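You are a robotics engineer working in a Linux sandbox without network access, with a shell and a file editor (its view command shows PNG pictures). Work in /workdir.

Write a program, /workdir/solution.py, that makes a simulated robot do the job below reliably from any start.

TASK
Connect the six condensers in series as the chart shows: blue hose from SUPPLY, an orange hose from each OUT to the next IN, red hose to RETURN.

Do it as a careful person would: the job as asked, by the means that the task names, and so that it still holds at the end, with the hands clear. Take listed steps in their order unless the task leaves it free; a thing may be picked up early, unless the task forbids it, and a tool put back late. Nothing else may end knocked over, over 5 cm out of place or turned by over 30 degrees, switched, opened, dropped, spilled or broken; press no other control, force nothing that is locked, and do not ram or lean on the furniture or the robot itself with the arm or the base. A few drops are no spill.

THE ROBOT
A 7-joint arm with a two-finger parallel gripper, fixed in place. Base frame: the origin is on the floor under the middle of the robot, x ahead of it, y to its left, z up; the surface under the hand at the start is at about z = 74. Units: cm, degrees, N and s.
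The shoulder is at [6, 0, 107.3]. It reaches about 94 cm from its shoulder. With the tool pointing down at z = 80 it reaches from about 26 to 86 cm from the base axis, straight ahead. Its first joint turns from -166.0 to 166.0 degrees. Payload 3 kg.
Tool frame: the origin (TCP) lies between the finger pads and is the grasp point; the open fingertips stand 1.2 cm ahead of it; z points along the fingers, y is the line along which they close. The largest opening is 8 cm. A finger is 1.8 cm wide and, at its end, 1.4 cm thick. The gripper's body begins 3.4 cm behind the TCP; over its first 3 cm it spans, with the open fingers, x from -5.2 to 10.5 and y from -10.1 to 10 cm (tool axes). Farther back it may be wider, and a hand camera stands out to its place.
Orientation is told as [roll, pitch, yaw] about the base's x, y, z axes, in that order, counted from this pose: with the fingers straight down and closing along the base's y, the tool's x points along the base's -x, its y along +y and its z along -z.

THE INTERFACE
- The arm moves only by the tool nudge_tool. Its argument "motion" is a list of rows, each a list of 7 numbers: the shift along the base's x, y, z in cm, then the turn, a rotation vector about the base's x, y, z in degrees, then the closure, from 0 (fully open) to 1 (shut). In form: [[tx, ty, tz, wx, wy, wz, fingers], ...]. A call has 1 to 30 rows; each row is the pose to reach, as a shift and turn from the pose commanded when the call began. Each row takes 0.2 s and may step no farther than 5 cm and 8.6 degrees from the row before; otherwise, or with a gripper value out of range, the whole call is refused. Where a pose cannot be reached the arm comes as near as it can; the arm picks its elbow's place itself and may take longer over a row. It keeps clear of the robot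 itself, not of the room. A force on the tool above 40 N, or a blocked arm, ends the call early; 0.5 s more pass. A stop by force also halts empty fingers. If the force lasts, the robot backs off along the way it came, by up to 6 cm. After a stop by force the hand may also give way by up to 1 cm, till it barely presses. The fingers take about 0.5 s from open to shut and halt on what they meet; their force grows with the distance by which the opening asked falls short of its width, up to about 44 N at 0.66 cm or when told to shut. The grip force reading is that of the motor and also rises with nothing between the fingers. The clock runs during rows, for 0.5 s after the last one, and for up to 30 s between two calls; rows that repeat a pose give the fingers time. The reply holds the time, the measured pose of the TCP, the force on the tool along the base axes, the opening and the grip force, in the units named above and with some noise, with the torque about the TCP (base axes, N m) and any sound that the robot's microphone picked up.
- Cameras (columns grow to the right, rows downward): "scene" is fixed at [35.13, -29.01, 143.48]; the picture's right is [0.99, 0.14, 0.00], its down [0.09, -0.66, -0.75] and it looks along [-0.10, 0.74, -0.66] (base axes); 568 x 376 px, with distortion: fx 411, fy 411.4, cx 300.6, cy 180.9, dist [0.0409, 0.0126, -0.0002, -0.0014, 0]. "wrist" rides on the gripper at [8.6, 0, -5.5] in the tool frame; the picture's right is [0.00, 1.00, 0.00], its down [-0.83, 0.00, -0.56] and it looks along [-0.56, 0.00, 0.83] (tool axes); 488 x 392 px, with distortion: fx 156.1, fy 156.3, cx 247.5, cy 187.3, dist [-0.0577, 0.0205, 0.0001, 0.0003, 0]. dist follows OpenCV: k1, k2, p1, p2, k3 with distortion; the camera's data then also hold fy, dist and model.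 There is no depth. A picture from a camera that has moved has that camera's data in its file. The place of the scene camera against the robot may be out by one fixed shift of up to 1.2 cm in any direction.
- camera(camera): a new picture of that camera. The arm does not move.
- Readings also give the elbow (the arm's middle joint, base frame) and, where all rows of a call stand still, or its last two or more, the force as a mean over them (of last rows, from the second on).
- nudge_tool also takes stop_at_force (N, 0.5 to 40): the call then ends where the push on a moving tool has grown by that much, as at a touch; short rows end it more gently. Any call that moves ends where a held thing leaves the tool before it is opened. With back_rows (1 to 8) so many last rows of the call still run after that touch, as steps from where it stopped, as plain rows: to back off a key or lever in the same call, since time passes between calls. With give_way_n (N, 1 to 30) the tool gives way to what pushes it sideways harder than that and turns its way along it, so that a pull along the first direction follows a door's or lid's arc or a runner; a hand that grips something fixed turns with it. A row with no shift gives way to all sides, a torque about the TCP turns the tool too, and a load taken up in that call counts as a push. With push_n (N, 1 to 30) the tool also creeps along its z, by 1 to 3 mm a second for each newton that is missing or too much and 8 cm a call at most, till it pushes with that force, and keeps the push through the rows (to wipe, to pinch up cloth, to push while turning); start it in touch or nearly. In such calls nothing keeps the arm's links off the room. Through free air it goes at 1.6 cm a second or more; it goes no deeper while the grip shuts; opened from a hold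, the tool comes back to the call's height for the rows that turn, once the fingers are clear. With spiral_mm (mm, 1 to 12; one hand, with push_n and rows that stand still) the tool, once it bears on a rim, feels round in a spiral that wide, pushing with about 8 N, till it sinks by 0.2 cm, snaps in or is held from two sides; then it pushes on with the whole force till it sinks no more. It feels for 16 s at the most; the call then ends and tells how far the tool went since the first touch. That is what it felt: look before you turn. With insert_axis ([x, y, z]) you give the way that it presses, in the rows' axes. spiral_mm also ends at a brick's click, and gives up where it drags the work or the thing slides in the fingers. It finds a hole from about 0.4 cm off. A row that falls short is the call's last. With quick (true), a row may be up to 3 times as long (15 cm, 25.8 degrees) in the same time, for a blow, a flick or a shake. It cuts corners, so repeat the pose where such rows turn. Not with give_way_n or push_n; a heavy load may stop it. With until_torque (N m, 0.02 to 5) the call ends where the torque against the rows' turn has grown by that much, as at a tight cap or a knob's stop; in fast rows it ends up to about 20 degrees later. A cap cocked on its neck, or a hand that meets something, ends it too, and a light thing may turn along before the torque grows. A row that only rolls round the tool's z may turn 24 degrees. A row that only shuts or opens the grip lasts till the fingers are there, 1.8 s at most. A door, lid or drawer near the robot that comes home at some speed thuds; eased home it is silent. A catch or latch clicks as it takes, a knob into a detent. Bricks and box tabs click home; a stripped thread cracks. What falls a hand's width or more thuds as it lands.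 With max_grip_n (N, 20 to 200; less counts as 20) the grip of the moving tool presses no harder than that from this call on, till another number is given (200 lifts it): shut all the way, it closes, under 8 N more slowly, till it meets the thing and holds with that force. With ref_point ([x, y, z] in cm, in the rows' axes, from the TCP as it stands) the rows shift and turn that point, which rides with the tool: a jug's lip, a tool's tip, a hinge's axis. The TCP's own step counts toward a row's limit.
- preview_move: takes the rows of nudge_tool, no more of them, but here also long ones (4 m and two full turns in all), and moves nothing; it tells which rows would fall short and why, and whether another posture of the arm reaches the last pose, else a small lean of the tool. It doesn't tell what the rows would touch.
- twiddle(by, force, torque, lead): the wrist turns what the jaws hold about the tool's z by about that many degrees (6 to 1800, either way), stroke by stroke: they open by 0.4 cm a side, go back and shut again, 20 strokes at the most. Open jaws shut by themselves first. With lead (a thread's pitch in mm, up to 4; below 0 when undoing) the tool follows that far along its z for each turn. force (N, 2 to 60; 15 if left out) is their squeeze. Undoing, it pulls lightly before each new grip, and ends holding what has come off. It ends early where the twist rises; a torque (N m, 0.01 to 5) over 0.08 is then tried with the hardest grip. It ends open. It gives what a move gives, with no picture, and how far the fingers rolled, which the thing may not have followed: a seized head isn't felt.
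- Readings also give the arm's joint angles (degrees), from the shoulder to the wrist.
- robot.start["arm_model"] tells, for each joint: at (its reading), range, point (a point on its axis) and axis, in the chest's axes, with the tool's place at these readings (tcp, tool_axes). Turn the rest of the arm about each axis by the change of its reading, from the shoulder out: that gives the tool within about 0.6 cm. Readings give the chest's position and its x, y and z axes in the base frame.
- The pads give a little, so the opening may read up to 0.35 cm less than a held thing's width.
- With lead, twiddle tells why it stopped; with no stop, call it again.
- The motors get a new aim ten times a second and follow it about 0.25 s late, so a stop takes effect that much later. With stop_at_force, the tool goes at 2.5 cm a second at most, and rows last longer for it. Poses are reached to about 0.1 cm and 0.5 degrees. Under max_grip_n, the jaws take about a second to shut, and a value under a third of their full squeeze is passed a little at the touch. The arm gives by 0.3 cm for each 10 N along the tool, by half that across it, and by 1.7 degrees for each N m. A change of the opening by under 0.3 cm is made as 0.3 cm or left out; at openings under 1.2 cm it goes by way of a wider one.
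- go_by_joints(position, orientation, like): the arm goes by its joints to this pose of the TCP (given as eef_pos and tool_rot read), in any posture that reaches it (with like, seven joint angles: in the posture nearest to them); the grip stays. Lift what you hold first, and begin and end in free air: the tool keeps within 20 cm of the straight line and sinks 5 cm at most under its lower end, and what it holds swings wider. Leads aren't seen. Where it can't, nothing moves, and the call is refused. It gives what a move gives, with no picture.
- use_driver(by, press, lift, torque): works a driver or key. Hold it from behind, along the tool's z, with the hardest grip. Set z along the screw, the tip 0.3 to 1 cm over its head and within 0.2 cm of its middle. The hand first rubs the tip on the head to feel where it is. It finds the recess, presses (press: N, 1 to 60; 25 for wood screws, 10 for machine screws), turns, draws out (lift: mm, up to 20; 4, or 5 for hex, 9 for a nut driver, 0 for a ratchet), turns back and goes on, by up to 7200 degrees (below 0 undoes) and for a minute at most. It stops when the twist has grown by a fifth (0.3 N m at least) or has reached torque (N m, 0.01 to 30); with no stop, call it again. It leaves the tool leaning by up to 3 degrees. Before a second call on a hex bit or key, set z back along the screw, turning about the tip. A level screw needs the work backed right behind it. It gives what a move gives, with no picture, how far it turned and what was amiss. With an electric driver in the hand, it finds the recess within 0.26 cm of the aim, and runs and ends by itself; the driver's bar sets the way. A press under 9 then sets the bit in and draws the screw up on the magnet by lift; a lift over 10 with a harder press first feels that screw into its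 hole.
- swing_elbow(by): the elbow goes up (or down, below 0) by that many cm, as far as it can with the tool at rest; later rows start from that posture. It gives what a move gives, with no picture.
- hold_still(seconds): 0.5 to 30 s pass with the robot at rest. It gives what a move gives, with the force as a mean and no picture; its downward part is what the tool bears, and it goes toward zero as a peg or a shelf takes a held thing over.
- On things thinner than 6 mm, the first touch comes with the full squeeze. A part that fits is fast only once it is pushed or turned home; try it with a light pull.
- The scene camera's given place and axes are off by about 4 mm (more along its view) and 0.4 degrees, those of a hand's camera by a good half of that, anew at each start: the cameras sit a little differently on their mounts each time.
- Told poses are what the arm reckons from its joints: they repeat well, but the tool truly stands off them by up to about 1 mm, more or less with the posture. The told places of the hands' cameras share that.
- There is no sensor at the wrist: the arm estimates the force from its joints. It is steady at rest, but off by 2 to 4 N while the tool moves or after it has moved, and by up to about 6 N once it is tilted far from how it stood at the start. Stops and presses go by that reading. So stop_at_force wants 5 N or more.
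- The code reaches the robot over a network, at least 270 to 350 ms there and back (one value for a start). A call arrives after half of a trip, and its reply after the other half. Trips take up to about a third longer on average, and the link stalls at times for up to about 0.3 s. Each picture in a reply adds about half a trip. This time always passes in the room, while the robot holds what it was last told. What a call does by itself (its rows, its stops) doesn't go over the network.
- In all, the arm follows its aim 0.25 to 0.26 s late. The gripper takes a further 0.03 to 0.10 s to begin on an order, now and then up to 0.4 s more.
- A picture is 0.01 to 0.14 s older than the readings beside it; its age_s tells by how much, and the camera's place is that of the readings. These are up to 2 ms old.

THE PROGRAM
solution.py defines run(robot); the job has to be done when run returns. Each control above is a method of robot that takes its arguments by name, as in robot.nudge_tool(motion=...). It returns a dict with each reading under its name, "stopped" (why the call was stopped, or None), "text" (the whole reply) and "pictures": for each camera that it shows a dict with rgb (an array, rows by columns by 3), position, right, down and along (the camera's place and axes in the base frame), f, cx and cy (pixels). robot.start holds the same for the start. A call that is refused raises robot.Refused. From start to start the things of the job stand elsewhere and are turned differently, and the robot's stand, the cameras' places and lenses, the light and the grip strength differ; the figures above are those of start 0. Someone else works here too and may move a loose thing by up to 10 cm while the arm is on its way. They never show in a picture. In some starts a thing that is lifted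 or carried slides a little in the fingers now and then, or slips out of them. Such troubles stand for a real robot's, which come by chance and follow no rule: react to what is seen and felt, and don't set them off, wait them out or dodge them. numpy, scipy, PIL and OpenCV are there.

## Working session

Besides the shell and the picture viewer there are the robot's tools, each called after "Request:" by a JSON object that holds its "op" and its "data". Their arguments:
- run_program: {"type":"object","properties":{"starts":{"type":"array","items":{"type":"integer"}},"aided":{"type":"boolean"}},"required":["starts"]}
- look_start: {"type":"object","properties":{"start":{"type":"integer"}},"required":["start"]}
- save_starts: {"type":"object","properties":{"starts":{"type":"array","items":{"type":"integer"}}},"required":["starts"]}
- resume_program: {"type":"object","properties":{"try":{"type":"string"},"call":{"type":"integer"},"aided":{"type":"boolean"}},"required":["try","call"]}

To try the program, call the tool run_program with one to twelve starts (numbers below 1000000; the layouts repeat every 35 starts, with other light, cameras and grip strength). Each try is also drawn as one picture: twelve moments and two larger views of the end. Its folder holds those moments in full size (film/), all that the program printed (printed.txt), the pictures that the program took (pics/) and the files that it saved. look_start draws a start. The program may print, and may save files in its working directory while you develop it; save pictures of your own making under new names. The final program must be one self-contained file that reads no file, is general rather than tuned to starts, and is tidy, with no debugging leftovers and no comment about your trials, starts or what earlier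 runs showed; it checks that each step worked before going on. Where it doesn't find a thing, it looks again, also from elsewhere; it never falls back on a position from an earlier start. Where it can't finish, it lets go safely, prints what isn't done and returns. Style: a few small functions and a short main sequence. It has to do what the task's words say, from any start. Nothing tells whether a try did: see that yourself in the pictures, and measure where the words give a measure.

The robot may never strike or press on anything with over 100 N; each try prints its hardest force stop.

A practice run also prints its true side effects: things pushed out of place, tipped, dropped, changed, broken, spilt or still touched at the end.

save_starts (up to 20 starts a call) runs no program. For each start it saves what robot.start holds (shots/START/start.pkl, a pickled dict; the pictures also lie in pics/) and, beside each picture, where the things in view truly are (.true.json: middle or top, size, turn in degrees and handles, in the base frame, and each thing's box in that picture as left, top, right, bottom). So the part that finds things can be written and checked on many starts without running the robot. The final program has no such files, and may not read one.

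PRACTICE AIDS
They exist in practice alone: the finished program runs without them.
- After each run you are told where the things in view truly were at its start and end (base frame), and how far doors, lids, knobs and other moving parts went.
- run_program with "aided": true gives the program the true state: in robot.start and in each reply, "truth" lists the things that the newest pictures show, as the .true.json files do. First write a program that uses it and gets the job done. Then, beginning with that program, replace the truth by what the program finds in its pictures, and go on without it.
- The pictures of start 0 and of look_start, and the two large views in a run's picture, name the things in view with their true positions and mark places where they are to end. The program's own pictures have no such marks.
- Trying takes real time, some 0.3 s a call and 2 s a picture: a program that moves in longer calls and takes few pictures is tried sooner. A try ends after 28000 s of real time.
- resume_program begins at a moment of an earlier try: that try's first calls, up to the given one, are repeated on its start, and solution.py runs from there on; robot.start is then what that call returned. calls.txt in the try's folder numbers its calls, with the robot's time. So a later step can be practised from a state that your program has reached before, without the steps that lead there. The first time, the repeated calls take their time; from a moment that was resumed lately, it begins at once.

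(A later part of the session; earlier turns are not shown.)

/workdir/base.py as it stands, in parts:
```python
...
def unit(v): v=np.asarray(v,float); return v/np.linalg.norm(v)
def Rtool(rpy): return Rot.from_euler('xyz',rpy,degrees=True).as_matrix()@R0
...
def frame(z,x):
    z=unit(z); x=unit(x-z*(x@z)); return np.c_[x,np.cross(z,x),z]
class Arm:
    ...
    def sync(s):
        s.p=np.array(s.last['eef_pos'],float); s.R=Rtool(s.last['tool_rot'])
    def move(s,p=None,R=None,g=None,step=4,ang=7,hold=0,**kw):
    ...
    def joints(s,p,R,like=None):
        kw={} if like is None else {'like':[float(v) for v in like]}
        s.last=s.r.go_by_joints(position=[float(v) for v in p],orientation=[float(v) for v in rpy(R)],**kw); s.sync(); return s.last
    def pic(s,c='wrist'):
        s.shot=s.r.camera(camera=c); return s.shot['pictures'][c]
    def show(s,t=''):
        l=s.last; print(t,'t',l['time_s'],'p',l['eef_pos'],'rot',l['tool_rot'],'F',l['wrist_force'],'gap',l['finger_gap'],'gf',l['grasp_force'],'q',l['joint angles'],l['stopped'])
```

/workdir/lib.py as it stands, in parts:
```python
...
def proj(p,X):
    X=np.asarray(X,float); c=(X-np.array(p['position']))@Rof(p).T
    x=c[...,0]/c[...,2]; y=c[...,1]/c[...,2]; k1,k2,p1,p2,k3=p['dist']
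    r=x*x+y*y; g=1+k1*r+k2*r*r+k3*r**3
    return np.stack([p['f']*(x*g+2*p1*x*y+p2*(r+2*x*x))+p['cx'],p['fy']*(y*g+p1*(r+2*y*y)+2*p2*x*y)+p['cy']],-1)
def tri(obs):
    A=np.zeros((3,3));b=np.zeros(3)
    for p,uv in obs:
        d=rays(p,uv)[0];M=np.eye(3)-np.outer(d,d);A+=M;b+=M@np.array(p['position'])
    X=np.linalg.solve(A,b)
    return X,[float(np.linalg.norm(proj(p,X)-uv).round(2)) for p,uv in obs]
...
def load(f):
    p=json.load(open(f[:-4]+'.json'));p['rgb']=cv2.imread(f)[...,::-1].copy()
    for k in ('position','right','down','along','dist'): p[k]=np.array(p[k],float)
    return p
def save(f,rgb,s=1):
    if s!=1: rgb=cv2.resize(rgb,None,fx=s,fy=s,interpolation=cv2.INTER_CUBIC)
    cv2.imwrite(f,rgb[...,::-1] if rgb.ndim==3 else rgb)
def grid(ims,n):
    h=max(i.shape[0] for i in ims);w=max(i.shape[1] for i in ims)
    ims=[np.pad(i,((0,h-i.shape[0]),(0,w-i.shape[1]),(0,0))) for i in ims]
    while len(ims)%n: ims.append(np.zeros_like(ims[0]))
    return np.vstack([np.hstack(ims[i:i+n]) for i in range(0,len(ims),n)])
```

Request:
{"op": "run_program", "data": {"starts": [0]}}

```text
start 0: the program ran to its end; ended at 25 s after 22 calls; force stops 0; side effects: none; picture: runs/005_start0/film.png
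truly, at the start (base frame, cm): blue hose middle [23.0, 48.5, 74.4]; hose coupling middle [15.0, 46.8, 74.6], turned -29.0 degrees; hose coupling middle [18.8, 44.6, 74.6], turned -29.0 degrees; orange hose middle [10.7, 61.5, 74.4]; hose coupling middle [2.4, 63.6, 74.6], turned -52.0 degrees; hose coupling middle [5.2, 60.1, 74.6], turned -51.0 degrees; orange hose middle [15.9, 55.0, 75.7]; hose coupling middle [9.1, 53.0, 74.7], turned -38.0 degrees; hose coupling middle [12.4, 50.3, 74.7], turned -42.0 degrees; orange hose middle [34.9, 26.7, 74.4]; hose coupling middle [30.3, 19.1, 74.6], turned -18.0 degrees; hose coupling middle [32.2, 18.0, 74.6], turned -29.0 degrees; orange hose middle [29.6, 45.9, 78.6]; hose coupling middle [24.3, 41.1, 74.7], turned -33.0 degrees; hose coupling middle [28.1, 38.8, 74.6], turned -33.0 degrees; orange hose middle [48.7, 16.4, 74.4]
truly, at the end (base frame, cm): blue hose middle [23.0, 48.5, 74.4]; hose coupling middle [15.0, 46.8, 74.6], turned -29.0 degrees; hose coupling middle [18.8, 44.6, 74.6], turned -29.0 degrees; orange hose middle [10.7, 61.5, 74.4]; hose coupling middle [2.4, 63.6, 74.6], turned -52.0 degrees; hose coupling middle [5.2, 60.1, 74.6], turned -51.0 degrees; orange hose middle [15.9, 55.0, 75.7]; hose coupling middle [9.1, 53.0, 74.7], turned -38.0 degrees; hose coupling middle [12.4, 50.3, 74.7], turned -42.0 degrees; orange hose middle [34.9, 26.7, 74.4]; hose coupling middle [30.3, 19.1, 74.6], turned -18.0 degrees; hose coupling middle [32.2, 18.0, 74.6], turned -29.0 degrees; orange hose middle [29.6, 45.9, 78.6]; hose coupling middle [24.3, 41.1, 74.7], turned -33.0 degrees; hose coupling middle [28.1, 38.8, 74.6], turned -33.0 degrees; orange hose middle [48.7, 16.4, 74.4]
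dict_keys(['stopped', 'text', 'time_s', 'eef_pos', 'tool_rot', 'wrist_force', 'ft_torque', 'finger_gap', 'grasp_force', 'joint angles', 'elbow', "joints allow a turn about the tool's z of", 'chest position', 'chest axes', 'pictures']) dict_keys([])
time_s: 2.1
eef_pos: [14.14, 55.53, 98.84]
tool_rot: [0.1, 0.0, 46.0]
wrist_force: [-1.6, 2.1, -1.4]
ft_torque: [-0.29, -0.15, -0.07]
finger_gap: 8.0
grasp_force: 0.0
joint angles: [82.0, 7.6, -0.4, 121.8, 0.2, 50.5, 35.5]
elbow: [7.79, 12.3, 137.5]
joints allow a turn about the tool's z of: [80.0, -240.0]
chest position: [-0.01, 0.0, 107.29]
chest axes: [[1.0, 0.0, 0.0], [0.0, 1.0, 0.0], [0.0, 0.0, 1.0]]
dict_keys(['stopped', 'text', 'taken', 'pictures']) dict_keys(['wrist'])
taken
 t 4.2 p [17.59, 59.11, 89.81] rot [0.1, 0.0, 45.8] F [-1.2, 0.3, -0.8] gap 8.0 gf 0.1 q [81.6, 22.2, -2.8, 115.7, 1.6, 42.1, 32.0] None
 t 6.1 p [26.17, 50.71, 89.78] rot [0.3, -0.1, 45.8] F [-1.6, 0.0, -1.9] gap 8.0 gf 0.1 q [73.4, 14.3, -5.0, 128.2, 2.4, 37.3, 20.7] None
 t 8.1 p [34.78, 42.38, 89.79] rot [0.3, -0.1, 45.9] F [-2.8, 1.2, 0.8] gap 8.0 gf 0.0 q [64.6, 9.8, -8.7, 135.0, 3.0, 35.2, 7.8] None
 t 10.0 p [43.44, 33.96, 89.77] rot [0.3, 0.0, 45.8] F [-1.9, 0.5, -0.5] gap 8.0 gf 0.1 q [55.4, 9.1, -13.0, 136.2, 4.0, 34.9, -6.6] None
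 t 11.9 p [37.13, 27.55, 90.76] rot [0.1, -0.3, 45.8] F [-1.4, 0.6, -0.1] gap 8.0 gf 0.1 q [54.6, -5.5, -13.5, 153.2, -2.3, 31.9, -2.7] None
 t 15.1 p [24.3, 40.14, 90.82] rot [0.1, -0.1, 45.8] F [-2.2, -0.1, -0.4] gap 8.0 gf 0.0 q [64.6, -1.6, 0.9, 148.4, 0.2, 33.1, 19.6] None
 t 17.4 p [11.37, 52.64, 90.85] rot [-0.1, 0.0, 45.7] F [-0.7, 1.1, -0.6] gap 8.0 gf 0.1 q [78.6, 10.9, 5.5, 131.3, -1.9, 37.9, 39.9] None
would fall short: row 1 (row 1: the arm would meet the robot's body; short by 0.0 cm and 78.0 degrees; no clear posture reaches the last pose from here; it does with the tool turned by [4.0, 4.0, 30.0] degrees about the base axes)
every row is in reach
time_s: 24.9
eef_pos: [27.39, 18.96, 86.85]
tool_rot: [-0.1, 0.1, 46.0]
wrist_force: [-2.7, 0.6, 0.0]
mean force: [-2.66, 0.56, -0.02]
ft_torque: [-0.06, -0.45, -0.35]
finger_gap: 1.32
grasp_force: 0.0
joint angles: [81.6, -26.3, -54.5, 173.7, -45.6, 30.5, 25.5]
elbow: [11.2, -10.61, 137.7]
chest position: [-0.01, 0.0, 107.29]
chest axes: [[1.0, 0.0, 0.0], [0.0, 1.0, 0.0], [0.0, 0.0, 1.0]]
```

```bash
cd /workdir; ls runs/005_start0 runs/005_start0/pics; python3 -c "
from lib import *
fs=sorted(glob.glob('runs/005_start0/pics/*wrist.png'))
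ims=[cv2.resize(load(f)['rgb'][:320],None,fx=2,fy=2,interpolation=cv2.INTER_CUBIC) for f in fs]
save('v/a.png',grid([ims[i] for i in (2,4,7,9)],2))
print(fs)
"
```

```text
runs/005_start0:
calls.txt
film
film.png
pics
printed.txt
solution.py

runs/005_start0/pics:
000_scene.json
000_scene.png
000_wrist.json
000_wrist.png
002_wrist.json
002_wrist.png
004_wrist.json
004_wrist.png
007_wrist.json
007_wrist.png
009_wrist.json
009_wrist.png
011_wrist.json
011_wrist.png
014_wrist.json
014_wrist.png
016_wrist.json
016_wrist.png
019_wrist.json
019_wrist.png
021_wrist.json
021_wrist.png
022_scene.json
022_scene.png
['runs/005_start0/pics/000_wrist.png', 'runs/005_start0/pics/002_wrist.png', 'runs/005_start0/pics/004_wrist.png', 'runs/005_start0/pics/007_wrist.png', 'runs/005_start0/pics/009_wrist.png', 'runs/005_start0/pics/011_wrist.png', 'runs/005_start0/pics/014_wrist.png', 'runs/005_start0/pics/016_wrist.png', 'runs/005_start0/pics/019_wrist.png', 'runs/005_start0/pics/021_wrist.png']
```

View /workdir/v/a.png

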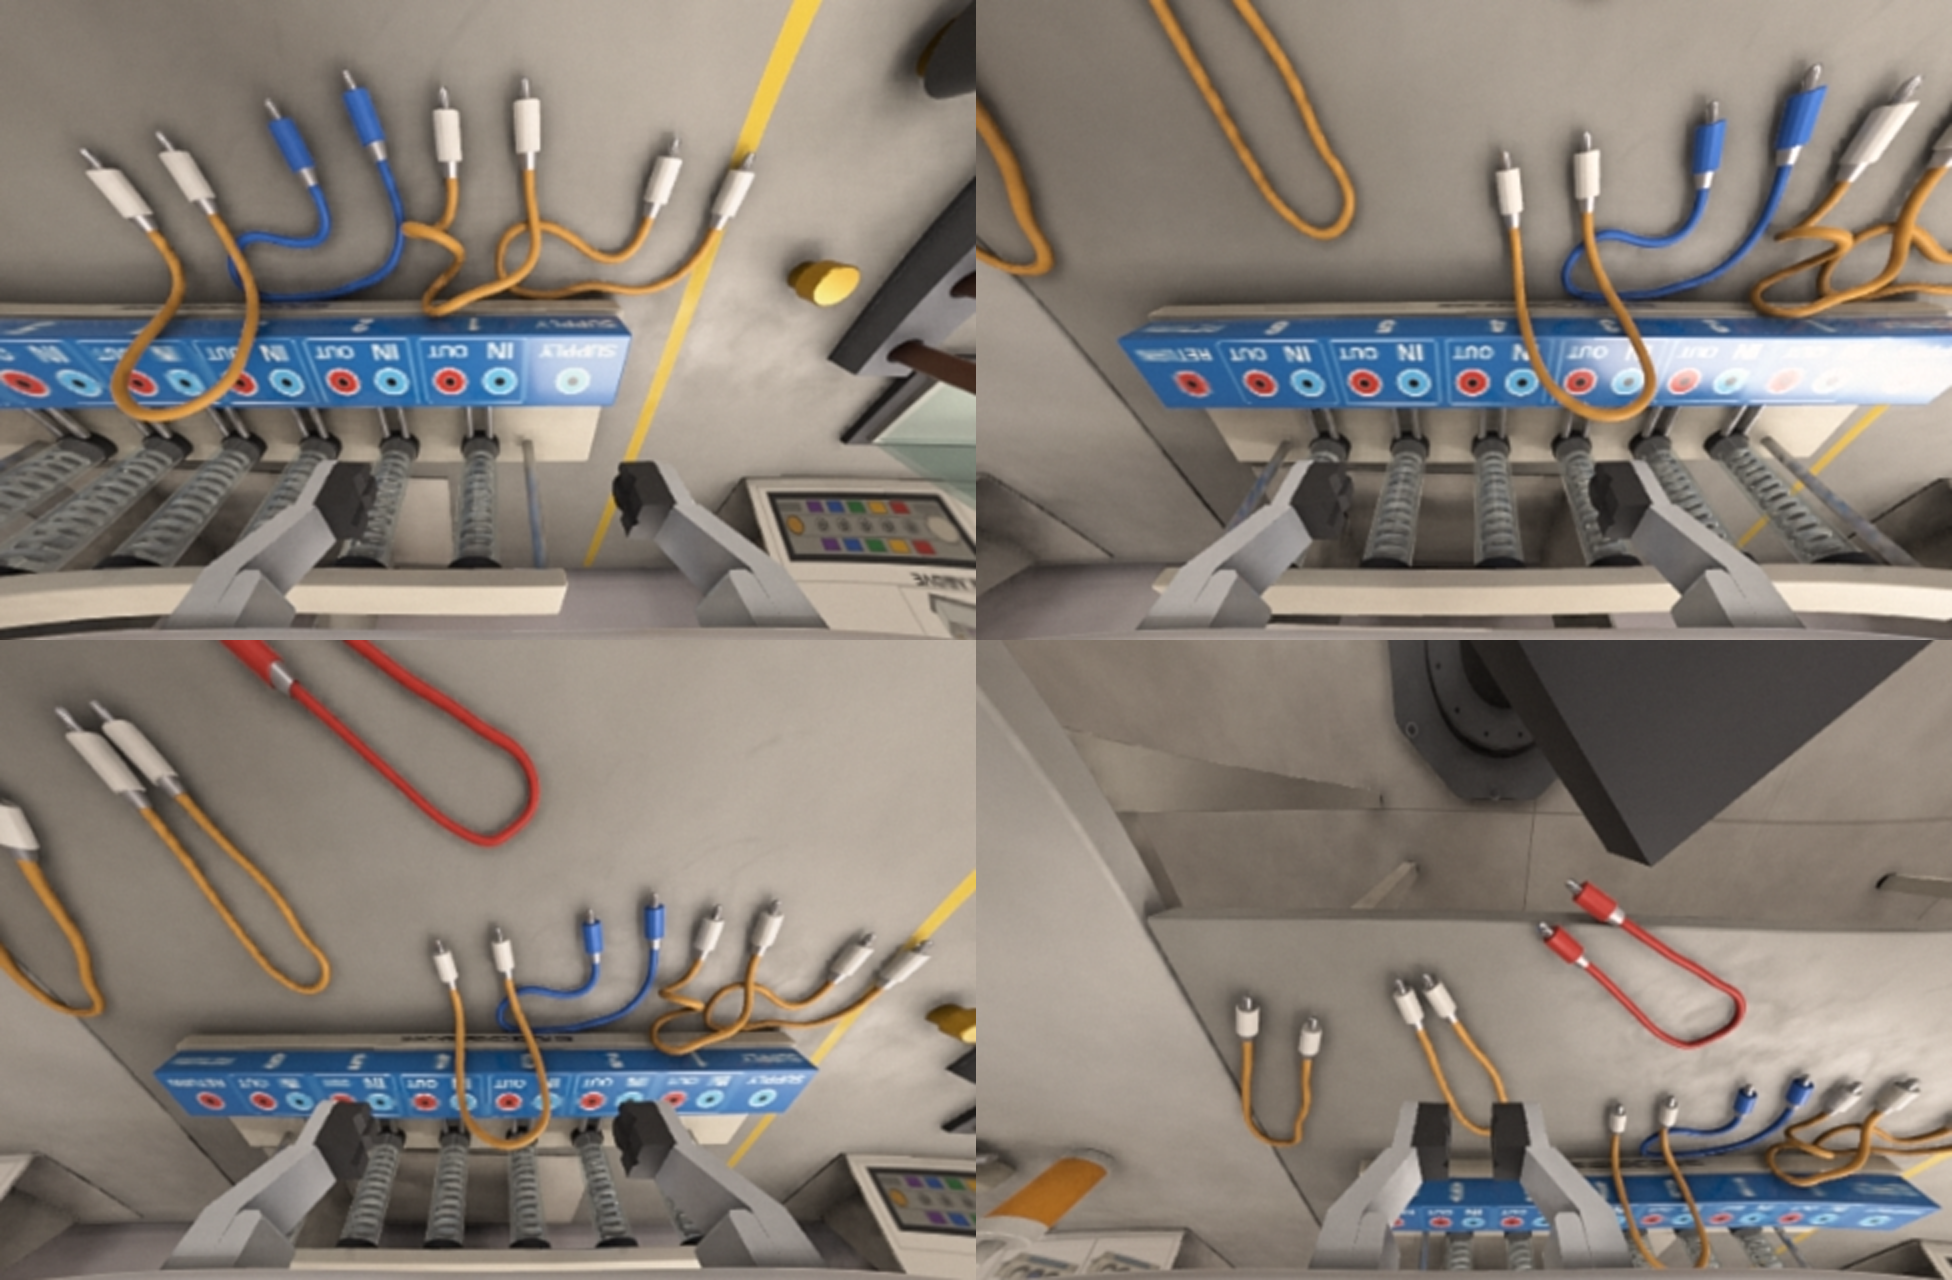

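```bash
cd /workdir && cat > m1.py <<'EOF'
from lib import *
fs=sorted(glob.glob('runs/005_start0/pics/*wrist.png'))
P=[load(f) for f in fs]
S=np.array([16.09,64.78,78.8]); E=np.array([50.08,31.71,78.8]); u=(E-S)/np.linalg.norm(E-S); Z=np.array([0,0,1.]); n=np.cross(Z,u)
def ortho(p,z,u0,u1,n0,n1,res):
    uu,nn=np.meshgrid(np.arange(u0,u1,res),np.arange(n1,n0,-res))
    X=S+uu[...,None]*u+nn[...,None]*n; X[...,2]=z
    m=proj(p,X).astype(np.float32)
    return cv2.remap(p['rgb'],m[...,0],m[...,1],cv2.INTER_CUBIC)
if __name__=='__main__':
    save('v/a.png',np.vstack([ortho(P[i],78.9,-5,53,-5,4,1/30) for i in (2,3,4,5)]))
    f=lambda a,ox=0,oy=0:(np.array(a)-[ox,oy]+.5)/2-.5
    for nm,a,b in [('sup',(572,380),(763,1098)),('in1',(499,381),(711,1099)),('out1',(450,381),(676,1100)),('top fr',(631,336),(817,1070)),('top br',(614,405),(786,1112)),('base fr',(615,300),(795,1040))]:
        X,e=tri([(P[2],f(a)),(P[7],f(b,0,640))]); print(nm,((X-S)@u).round(2),((X-S)@n).round(2),X[2].round(2),e)
    for nm,a,b in [('ret',(1192,382),(209,1100)),('out6',(1259,382),(262,1101)),('top fl',(1118,337),(155,1070)),('top bl',(1166,406),(193,1114)),('base fl',(1160,308),(190,1036)),('rack front',(1155,569),(205,1248))]:
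        X,e=tri([(P[4],f(a,976,0)),(P[7],f(b,0,640))]); print(nm,((X-S)@u).round(2),((X-S)@n).round(2),X[2].round(2),e)
    for nm,a,b in [('rack front',(566,569),(763,1248)),('rack front low',(564,612),(735,1268))]:
        X,e=tri([(P[2],f(a)),(P[7],f(b,0,640))]); print(nm,((X-S)@u).round(2),((X-S)@n).round(2),X[2].round(2),e)
    save('v/b.png',np.vstack([ortho(P[i],74.65,-5,30,-19,-6,1/45) for i in (2,8)]))
EOF
python3 m1.py
```

```text
sup 0.23 -0.12 78.99 [0.06, 0.03]
in1 4.9 -0.13 79.06 [0.29, 0.21]
out1 8.02 -0.18 79.14 [0.22, 0.16]
top fr -2.97 -3.14 78.71 [0.03, 0.0]
top br -3.0 1.95 78.92 [0.48, 0.35]
base fr -2.47 -4.39 76.29 [0.61, 0.5]
ret 47.67 -0.01 79.05 [0.38, 0.31]
out6 42.93 -0.1 79.17 [0.05, 0.03]
top fl 50.89 -3.13 78.65 [0.56, 0.4]
top bl 50.79 2.27 78.79 [0.93, 0.73]
base fl 51.6 -3.3 74.43 [1.67, 1.29]
rack front 40.01 -0.04 90.02 [10.57, 7.01]
rack front 0.7 9.63 86.38 [2.0, 1.67]
rack front low -0.07 16.14 86.28 [1.16, 1.03]
```

View /workdir/v/a.png

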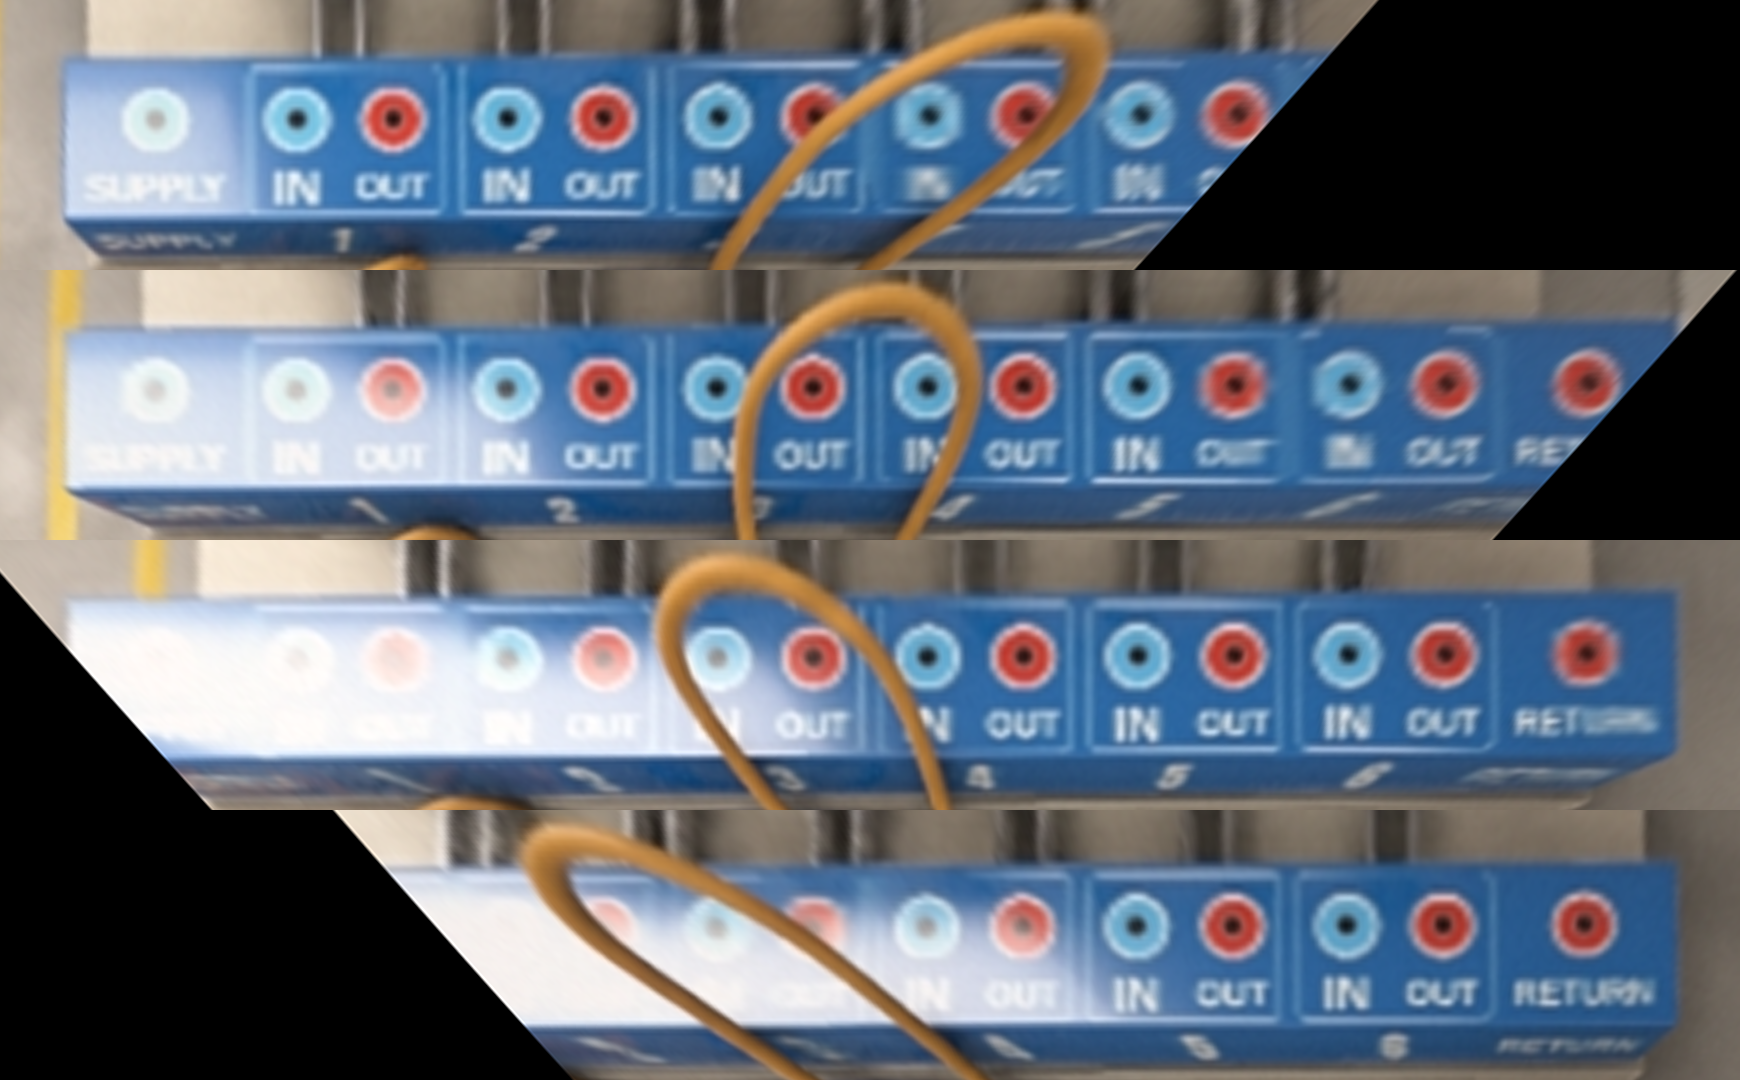

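View /workdir/v/b.png

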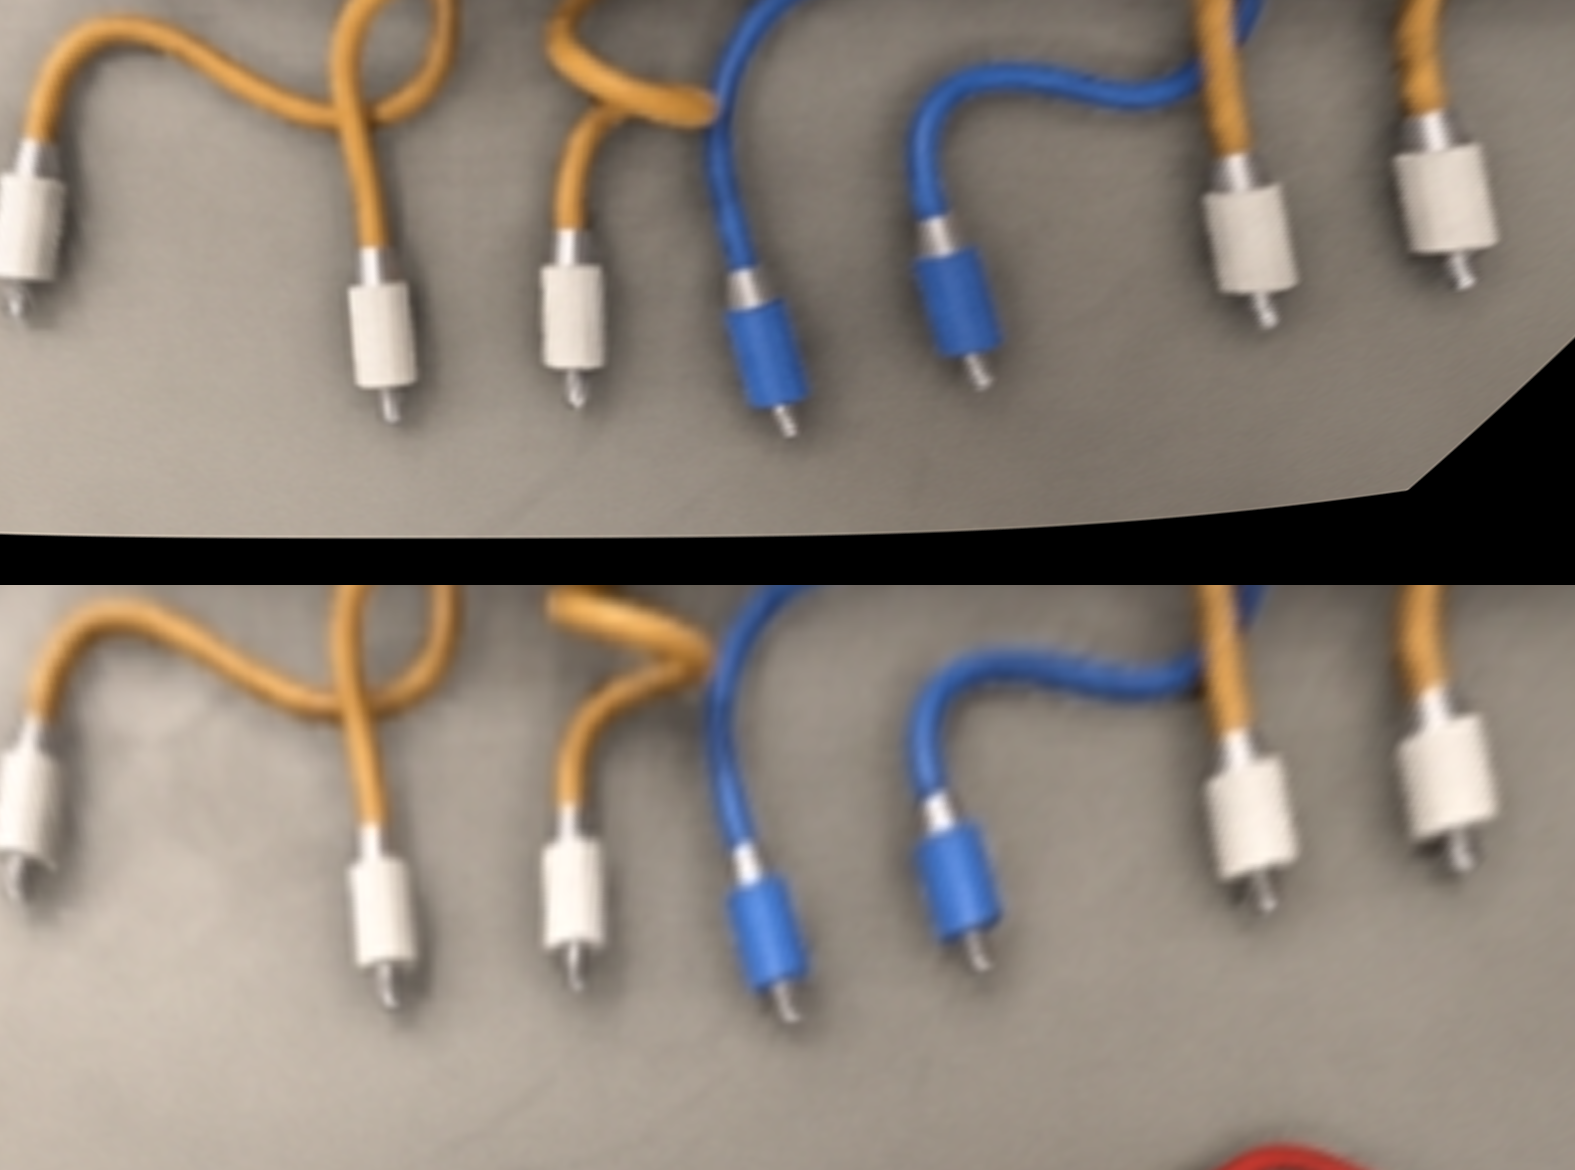

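```bash
cd /workdir && cat > e2.py <<'EOF'
def run(robot):
    a=Arm(robot)
    c=robot.start['pictures']['scene']; Z=np.array([0,0,1.])
    o,al,ri,do=c['position'],c['along'],c['right'],c['down']
    a.move([35,30,115],g=0.84)
    for d,z,x in ((22,do,ri),(45,do,ri),(22,do,al),(45,do,al)):
        try:
            a.joints(o+al*d+do*d*0.25,frame(z,-x)); a.show(); a.pic('scene')
        except robot.Refused as e: print(e)
    a.pic()
EOF
cat base.py e2.py > solution.py
```

```text
(no output)
```

Request:
{"op": "run_program", "data": {"starts": [0]}}

```text
start 0: the program ran to its end; ended at 16 s after 10 calls; force stops 0; side effects: none; picture: runs/006_start0/film.png
truly, at the start (base frame, cm): blue hose middle [23.0, 48.5, 74.4]; hose coupling middle [15.0, 46.8, 74.6], turned -29.0 degrees; hose coupling middle [18.8, 44.6, 74.6], turned -29.0 degrees; orange hose middle [10.7, 61.5, 74.4]; hose coupling middle [2.4, 63.6, 74.6], turned -52.0 degrees; hose coupling middle [5.2, 60.1, 74.6], turned -51.0 degrees; orange hose middle [15.9, 55.0, 75.7]; hose coupling middle [9.1, 53.0, 74.7], turned -38.0 degrees; hose coupling middle [12.4, 50.3, 74.7], turned -42.0 degrees; orange hose middle [34.9, 26.7, 74.4]; hose coupling middle [30.3, 19.1, 74.6], turned -18.0 degrees; hose coupling middle [32.2, 18.0, 74.6], turned -29.0 degrees; orange hose middle [29.6, 45.9, 78.6]; hose coupling middle [24.3, 41.1, 74.7], turned -33.0 degrees; hose coupling middle [28.1, 38.8, 74.6], turned -33.0 degrees; orange hose middle [48.7, 16.4, 74.4]
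truly, at the end (base frame, cm): orange hose middle [10.7, 61.5, 74.4]; hose coupling middle [2.4, 63.6, 74.6], turned -52.0 degrees; hose coupling middle [5.2, 60.1, 74.6], turned -51.0 degrees; orange hose middle [15.9, 55.0, 75.7]; hose coupling middle [9.1, 53.0, 74.7], turned -38.0 degrees; orange hose middle [34.9, 26.7, 74.4]; hose coupling middle [30.3, 19.1, 74.6], turned -18.0 degrees; hose coupling middle [32.2, 18.0, 74.6], turned -29.0 degrees; orange hose middle [48.7, 16.4, 74.4]; hose coupling middle [39.6, 14.9, 74.6], turned -67.0 degrees; hose coupling middle [41.3, 10.8, 74.6], turned -67.0 degrees; hose coupling middle [19.6, 21.0, 74.1], turned 16.0 degrees; hose coupling middle [22.3, 21.6, 74.6], turned 8.0 degrees
 t 5.5 p [33.38, -16.32, 124.76] rot [-41.3, -0.1, 7.8] F [1.9, -0.2, -2.7] gap 1.26 gf 0.1 q [23.4, -59.5, -16.5, 144.8, -55.6, 96.6, 2.3] None
 t 7.9 p [31.57, -2.95, 105.2] rot [-41.5, -0.2, 7.8] F [2.4, -1.6, -1.3] gap 1.26 gf 0.0 q [47.4, -57.0, -21.7, 167.3, -52.7, 94.6, 39.7] None
 t 12.4 p [33.43, -16.29, 124.8] rot [0.2, 41.7, 97.9] F [1.4, -0.5, -1.8] gap 1.26 gf 0.1 q [28.2, -60.5, -18.4, 144.4, -57.7, 100.0, -85.9] None
 t 14.9 p [31.54, -3.01, 105.27] rot [-0.2, 41.6, 97.6] F [0.5, -0.8, -2.0] gap 1.26 gf 0.0 q [52.3, -58.7, -25.4, 166.8, -54.5, 98.3, -48.1] None
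```

```bash
cd /workdir && ls runs/006_start0/pics; cat > m2.py <<'EOF'
from lib import *
from base import *
fs=sorted(glob.glob('runs/006_start0/pics/*scene.png'))[1:]
poses=[([33.38, -16.32, 124.76],[-41.3, -0.1, 7.8]),([31.57, -2.95, 105.2],[-41.5, -0.2, 7.8]),([33.43, -16.29, 124.8],[0.2, 41.7, 97.9]),([31.54, -3.01, 105.27],[-0.2, 41.6, 97.6])]
out=[]
for i,(f,(p,r)) in enumerate(zip(fs,poses)):
    P=load(f);R=Rtool(r)
    ext=14 if i%2==0 else 22; res=ext*2/840
    a,b=np.meshgrid(np.arange(-ext,ext,res),np.arange(3-ext*1.4,3,res))
    X=np.array(p)+a[...,None]*R[:,0 if i<2 else 1]+b[...,None]*R[:,2]
    m=proj(P,X).astype(np.float32); im=cv2.remap(P['rgb'],m[...,0],m[...,1],cv2.INTER_CUBIC)
    for gx in range(-20,21,2):
        for gz in range(-30,3,2):
            cv2.circle(im,(int((gx+ext)/res),int((gz-3+ext*1.4)/res)),3 if gx%10==0 and gz%10==0 else 1,(255,0,0),-1)
    out.append(im)
save('v/a.png',grid(out,2))
EOF
python3 m2.py
```

```text
000_scene.json
000_scene.png
000_wrist.json
000_wrist.png
004_scene.json
004_scene.png
006_scene.json
006_scene.png
008_scene.json
008_scene.png
010_scene.json
010_scene.png
011_wrist.json
011_wrist.png
```

View /workdir/v/a.png

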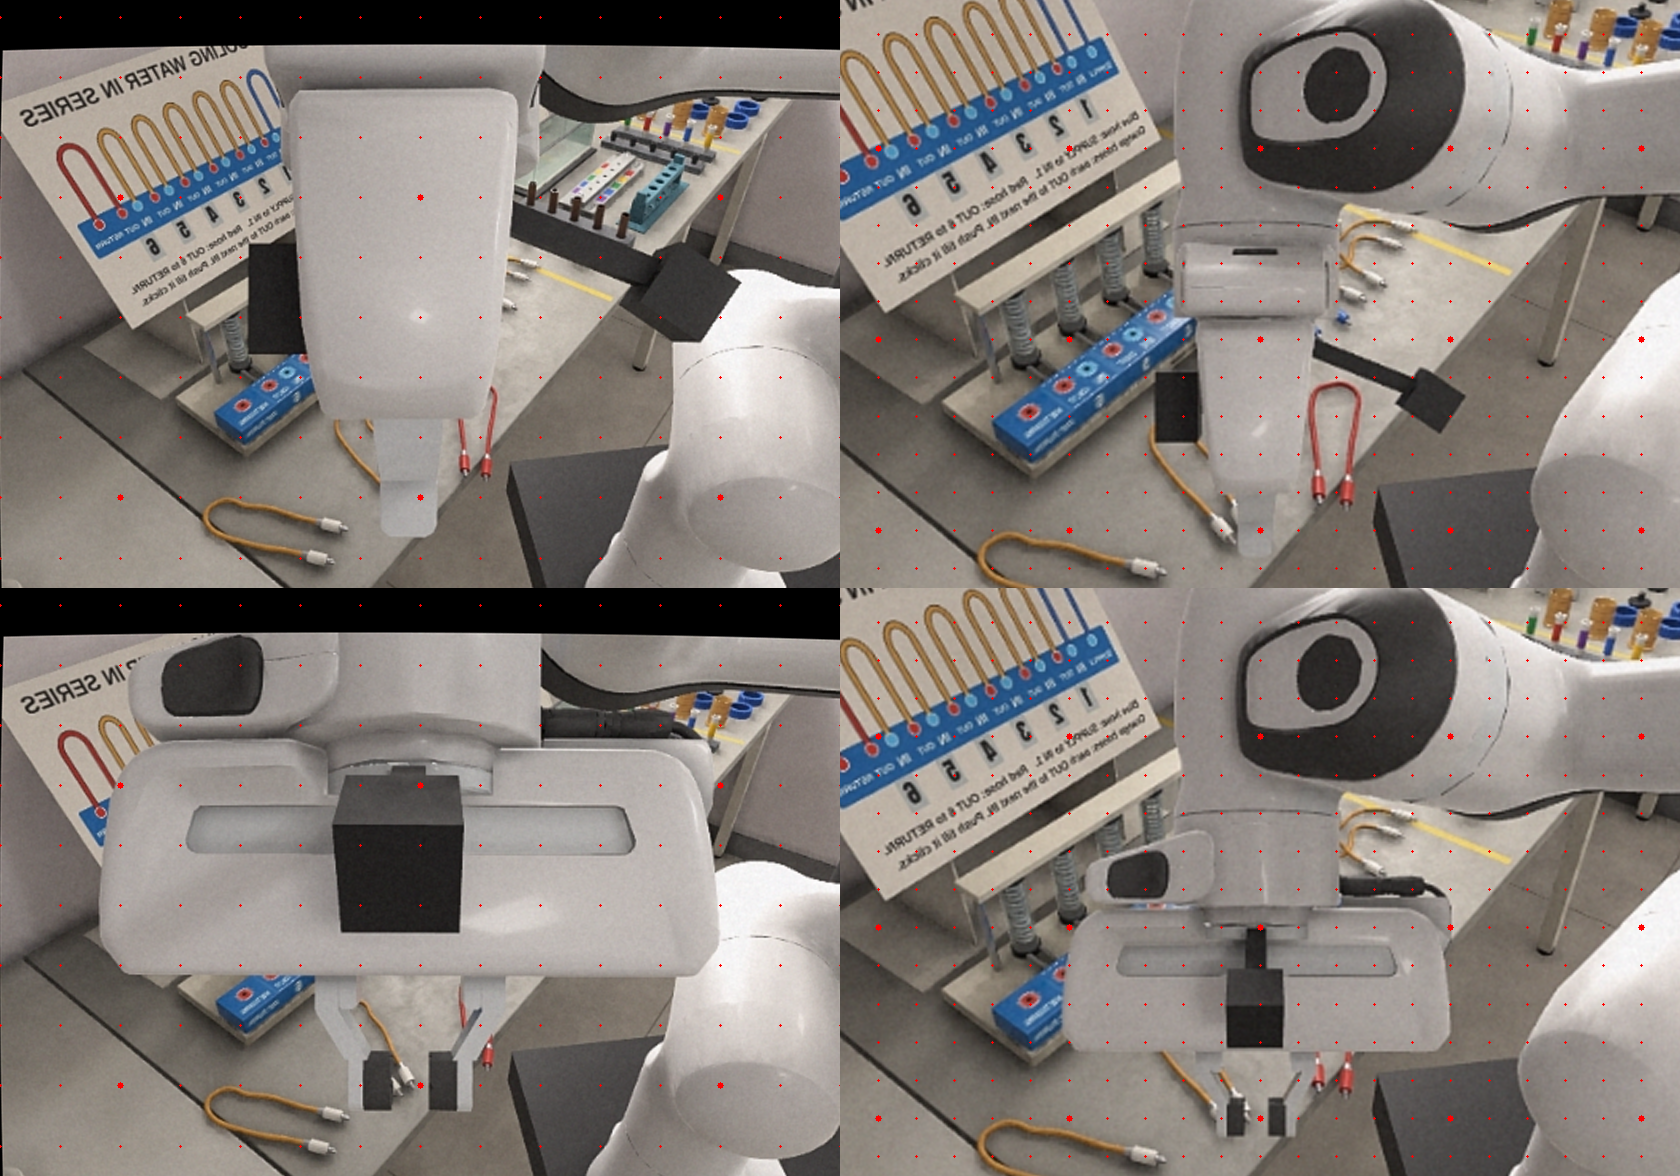

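```bash
cd /workdir && cat > e3.py <<'EOF'
def run(robot):
    a=Arm(robot)
    S=np.array([16.09,64.78,78.9]); E=np.array([50.08,31.71,78.9]); u=unit(E-S); Z=np.array([0,0,1.]); n=np.cross(Z,u)
    S=S+0.2*u-0.1*n
    th=np.radians(38); h=np.radians(-119); t=np.array([np.cos(h),np.sin(h),0]); c=np.array([15.0,46.8,74.65])-0.1*t
    R=frame(t*np.sin(th)-Z*np.cos(th),Z)
    p=c-0.55*t; p[2]=74+1.2*np.cos(th)+0.9*np.sin(th)
    a.move(p+Z*14,R,g=0.65); a.show('above')
    a.move(p+Z*4); a.pic(); a.pic('scene')
    a.move(p+Z*1); 
    a.move(p-Z*1,step=0.3,stop_at_force=6); a.show('touch')
    a.move(a.p+Z*0.15); a.show('back')
    a.move(g=1,hold=3); a.show('grip'); a.pic()
    p=a.p.copy(); loc=a.R.T@(c-p); ax=a.R.T@t; print(loc,ax)
    a.move(p+Z*12,step=2); a.show('lift'); a.pic(); a.pic('scene')
    R2=frame(n*np.cos(th)-Z*np.sin(th),-Z)
    a.move(S-n*10+Z*14,R2); a.show('turn'); a.pic(); a.pic('scene')
    seat=S+Z*1.1-R2@loc
    a.move(seat+Z*5); a.pic()
    a.move(seat+Z*1.6); a.show('over'); a.pic(); a.pic('scene'); print('seat',seat)
    r=robot.nudge_tool(motion=[[0,0,0,0,0,0,1]]*10,push_n=20,spiral_mm=5,insert_axis=[0,0,-1]); print(r['text']); a.last=r; a.sync()
    a.pic(); a.pic('scene')
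    a.move(g=0.75,hold=2); a.show('open')
    a.move(a.p-a.R[:,2]*6); a.pic(); a.pic('scene')
    a.move(a.p+Z*8-n*5); a.pic(); a.pic('scene')
EOF
cat base.py e3.py > solution.py
```

```text
(no output)
```

Request:
{"op": "run_program", "data": {"starts": [0]}}

```text
start 0: the program ran to its end; ended at 52 s after 30 calls; force stops 0; side effects: none; picture: runs/007_start0/film.png
truly, at the start (base frame, cm): blue hose middle [23.0, 48.5, 74.4]; hose coupling middle [15.0, 46.8, 74.6], turned -29.0 degrees; hose coupling middle [18.8, 44.6, 74.6], turned -29.0 degrees; orange hose middle [10.7, 61.5, 74.4]; hose coupling middle [2.4, 63.6, 74.6], turned -52.0 degrees; hose coupling middle [5.2, 60.1, 74.6], turned -51.0 degrees; orange hose middle [15.9, 55.0, 75.7]; hose coupling middle [9.1, 53.0, 74.7], turned -38.0 degrees; hose coupling middle [12.4, 50.3, 74.7], turned -42.0 degrees; orange hose middle [34.9, 26.7, 74.4]; hose coupling middle [30.3, 19.1, 74.6], turned -18.0 degrees; hose coupling middle [32.2, 18.0, 74.6], turned -29.0 degrees; orange hose middle [29.6, 45.9, 78.6]; hose coupling middle [24.3, 41.1, 74.7], turned -33.0 degrees; hose coupling middle [28.1, 38.8, 74.6], turned -33.0 degrees; orange hose middle [48.7, 16.4, 74.4]
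truly, at the end (base frame, cm): blue hose middle [24.2, 63.6, 78.4]; hose coupling middle [15.4, 64.2, 79.4], turned -50.0 degrees; hose coupling middle [19.3, 61.9, 79.5], turned -54.0 degrees; orange hose middle [10.7, 61.5, 74.4]; hose coupling middle [2.4, 63.6, 74.6], turned -52.0 degrees; hose coupling middle [5.1, 60.1, 74.7], turned -51.0 degrees; orange hose middle [15.9, 54.9, 75.7]; hose coupling middle [12.3, 50.4, 74.6], turned -45.0 degrees; orange hose middle [34.9, 26.7, 74.4]; hose coupling middle [30.3, 19.1, 74.6], turned -18.0 degrees; hose coupling middle [32.2, 18.0, 74.6], turned -29.0 degrees; orange hose middle [29.6, 45.9, 78.5]; hose coupling middle [24.3, 41.1, 74.7], turned -33.0 degrees; hose coupling middle [28.1, 38.7, 74.7], turned -34.0 degrees; orange hose middle [48.7, 16.4, 74.4]; hose coupling middle [39.6, 14.9, 74.6], turned -67.0 degrees
above t 3.1 p [15.33, 47.31, 89.51] rot [0.0, 38.1, 61.1] F [1.2, -0.9, -0.5] gap 2.76 gf 0.0 q [75.2, 24.6, 0.1, 110.7, 8.8, 82.0, 10.1] None
STOP stopped in row 5: the force on the tool changed by as much as was asked; the commanded pose now lies on the row's line, as far along as the tool got
touch t 8.5 p [15.31, 47.46, 75.53] rot [0.0, 38.0, 61.1] F [2.3, -0.6, -1.0] gap 2.76 gf 0.1 q [75.8, 40.7, -0.1, 108.4, 9.7, 68.3, 8.0] stopped in row 5: the force on the tool changed by as much as was asked; the commanded pose now lies on the row's line, as far along as the tool got
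back t 9.5 p [15.31, 47.35, 75.67] rot [0.0, 38.0, 61.1] F [2.1, -0.4, -1.8] gap 2.76 gf 0.0 q [75.8, 40.4, -0.1, 108.7, 9.7, 68.4, 8.0] None
grip t 11.4 p [15.3, 47.36, 75.68] rot [0.0, 38.0, 61.1] F [2.0, -0.5, -1.8] gap 1.16 gf 43.6 q [75.8, 40.4, -0.1, 108.7, 9.7, 68.4, 8.0] None
[-0.13955664 -0.0477469   1.19805517] [0.78800955 0.00174533 0.61566054]
lift t 13.9 p [15.32, 47.36, 87.67] rot [0.0, 38.1, 61.1] F [0.7, -0.4, -1.8] gap 1.16 gf 44.1 q [74.6, 26.4, 0.9, 110.9, 8.6, 79.9, 10.0] None
turn t 21.1 p [9.23, 57.3, 92.91] rot [0.4, -51.9, 45.8] F [-3.1, 1.0, 0.3] gap 1.16 gf 44.2 q [14.0, 68.4, 86.4, 137.3, -127.7, 88.2, 112.0] None
over t 25.1 p [15.4, 63.75, 82.21] rot [0.4, -52.1, 45.6] F [-3.6, 1.9, 1.5] gap 1.16 gf 43.6 q [20.6, 75.4, 70.6, 121.4, -140.8, 77.6, 111.2] None
seat [15.41113135 63.86391138 80.62762428]
time_s: 43.9
eef_pos: [15.16, 64.33, 81.26]
tool_rot: [0.6, -52.1, 45.6]
wrist_force: [-5.9, 0.4, 7.3]
mean force: [-2.87, 1.82, 7.51]
ft_torque: [-0.17, -0.21, -0.6]
finger_gap: 1.14
grasp_force: 44.2
joint angles: [22.8, 74.6, 68.7, 119.6, -140.5, 76.2, 112.6]
elbow: [31.8, 19.22, 112.81]
joints allow a turn about the tool's z of: [20.0, -350.0]
the tool went since the first touch: [-0.2, 0.54, -0.21]
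chest position: [-0.02, -0.02, 107.29]
chest axes: [[1.0, 0.0, 0.0001], [0.0, 1.0, 0.0002], [-0.0001, -0.0002, 1.0]]
open t 47.0 p [15.19, 64.32, 81.27] rot [0.5, -52.2, 45.6] F [-3.4, 2.1, 0.3] gap 2.04 gf 0.3 q [22.7, 74.5, 68.7, 119.7, -140.6, 76.2, 112.6] None
```

```bash
cd /workdir; cat > sheet.py <<'EOF'
import sys
from lib import *
d=sys.argv[1]; cam=sys.argv[2]; n=int(sys.argv[3]); s=float(sys.argv[4])
fs=sorted(glob.glob(f'{d}/pics/*{cam}.png'))
if len(sys.argv)>5:
    a=sys.argv[5]
    if ':' in a:
        lo,hi=map(int,a.split(':')); fs=[f for f in fs if lo<=int(os.path.basename(f).split('_')[0])<=hi]
    else:
        ids=list(map(int,a.split(','))); fs=[f for f in fs if int(os.path.basename(f).split('_')[0]) in ids]
crop=list(map(int,sys.argv[6].split(','))) if len(sys.argv)>6 else None
ims=[]
for f in fs:
    im=cv2.imread(f)[...,::-1]
    if crop: im=im[crop[1]:crop[3],crop[0]:crop[2]]
    elif 'wrist' in f: im=im[:320]
    im=cv2.resize(im,None,fx=s,fy=s,interpolation=cv2.INTER_CUBIC if s>1 else cv2.INTER_AREA)
    cv2.putText(im,os.path.basename(f).split('_')[0],(3,14),0,.5,(255,255,0),1); ims.append(im)
save('v/a.png' if cam!='scene' else 'v/b.png',grid(ims,n))
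EOF
python3 sheet.py runs/007_start0 wrist 3 1.2 1:99; python3 sheet.py runs/007_start0 scene 3 1.6 1:99 150,0,480,280
```

```text
(no output)
```

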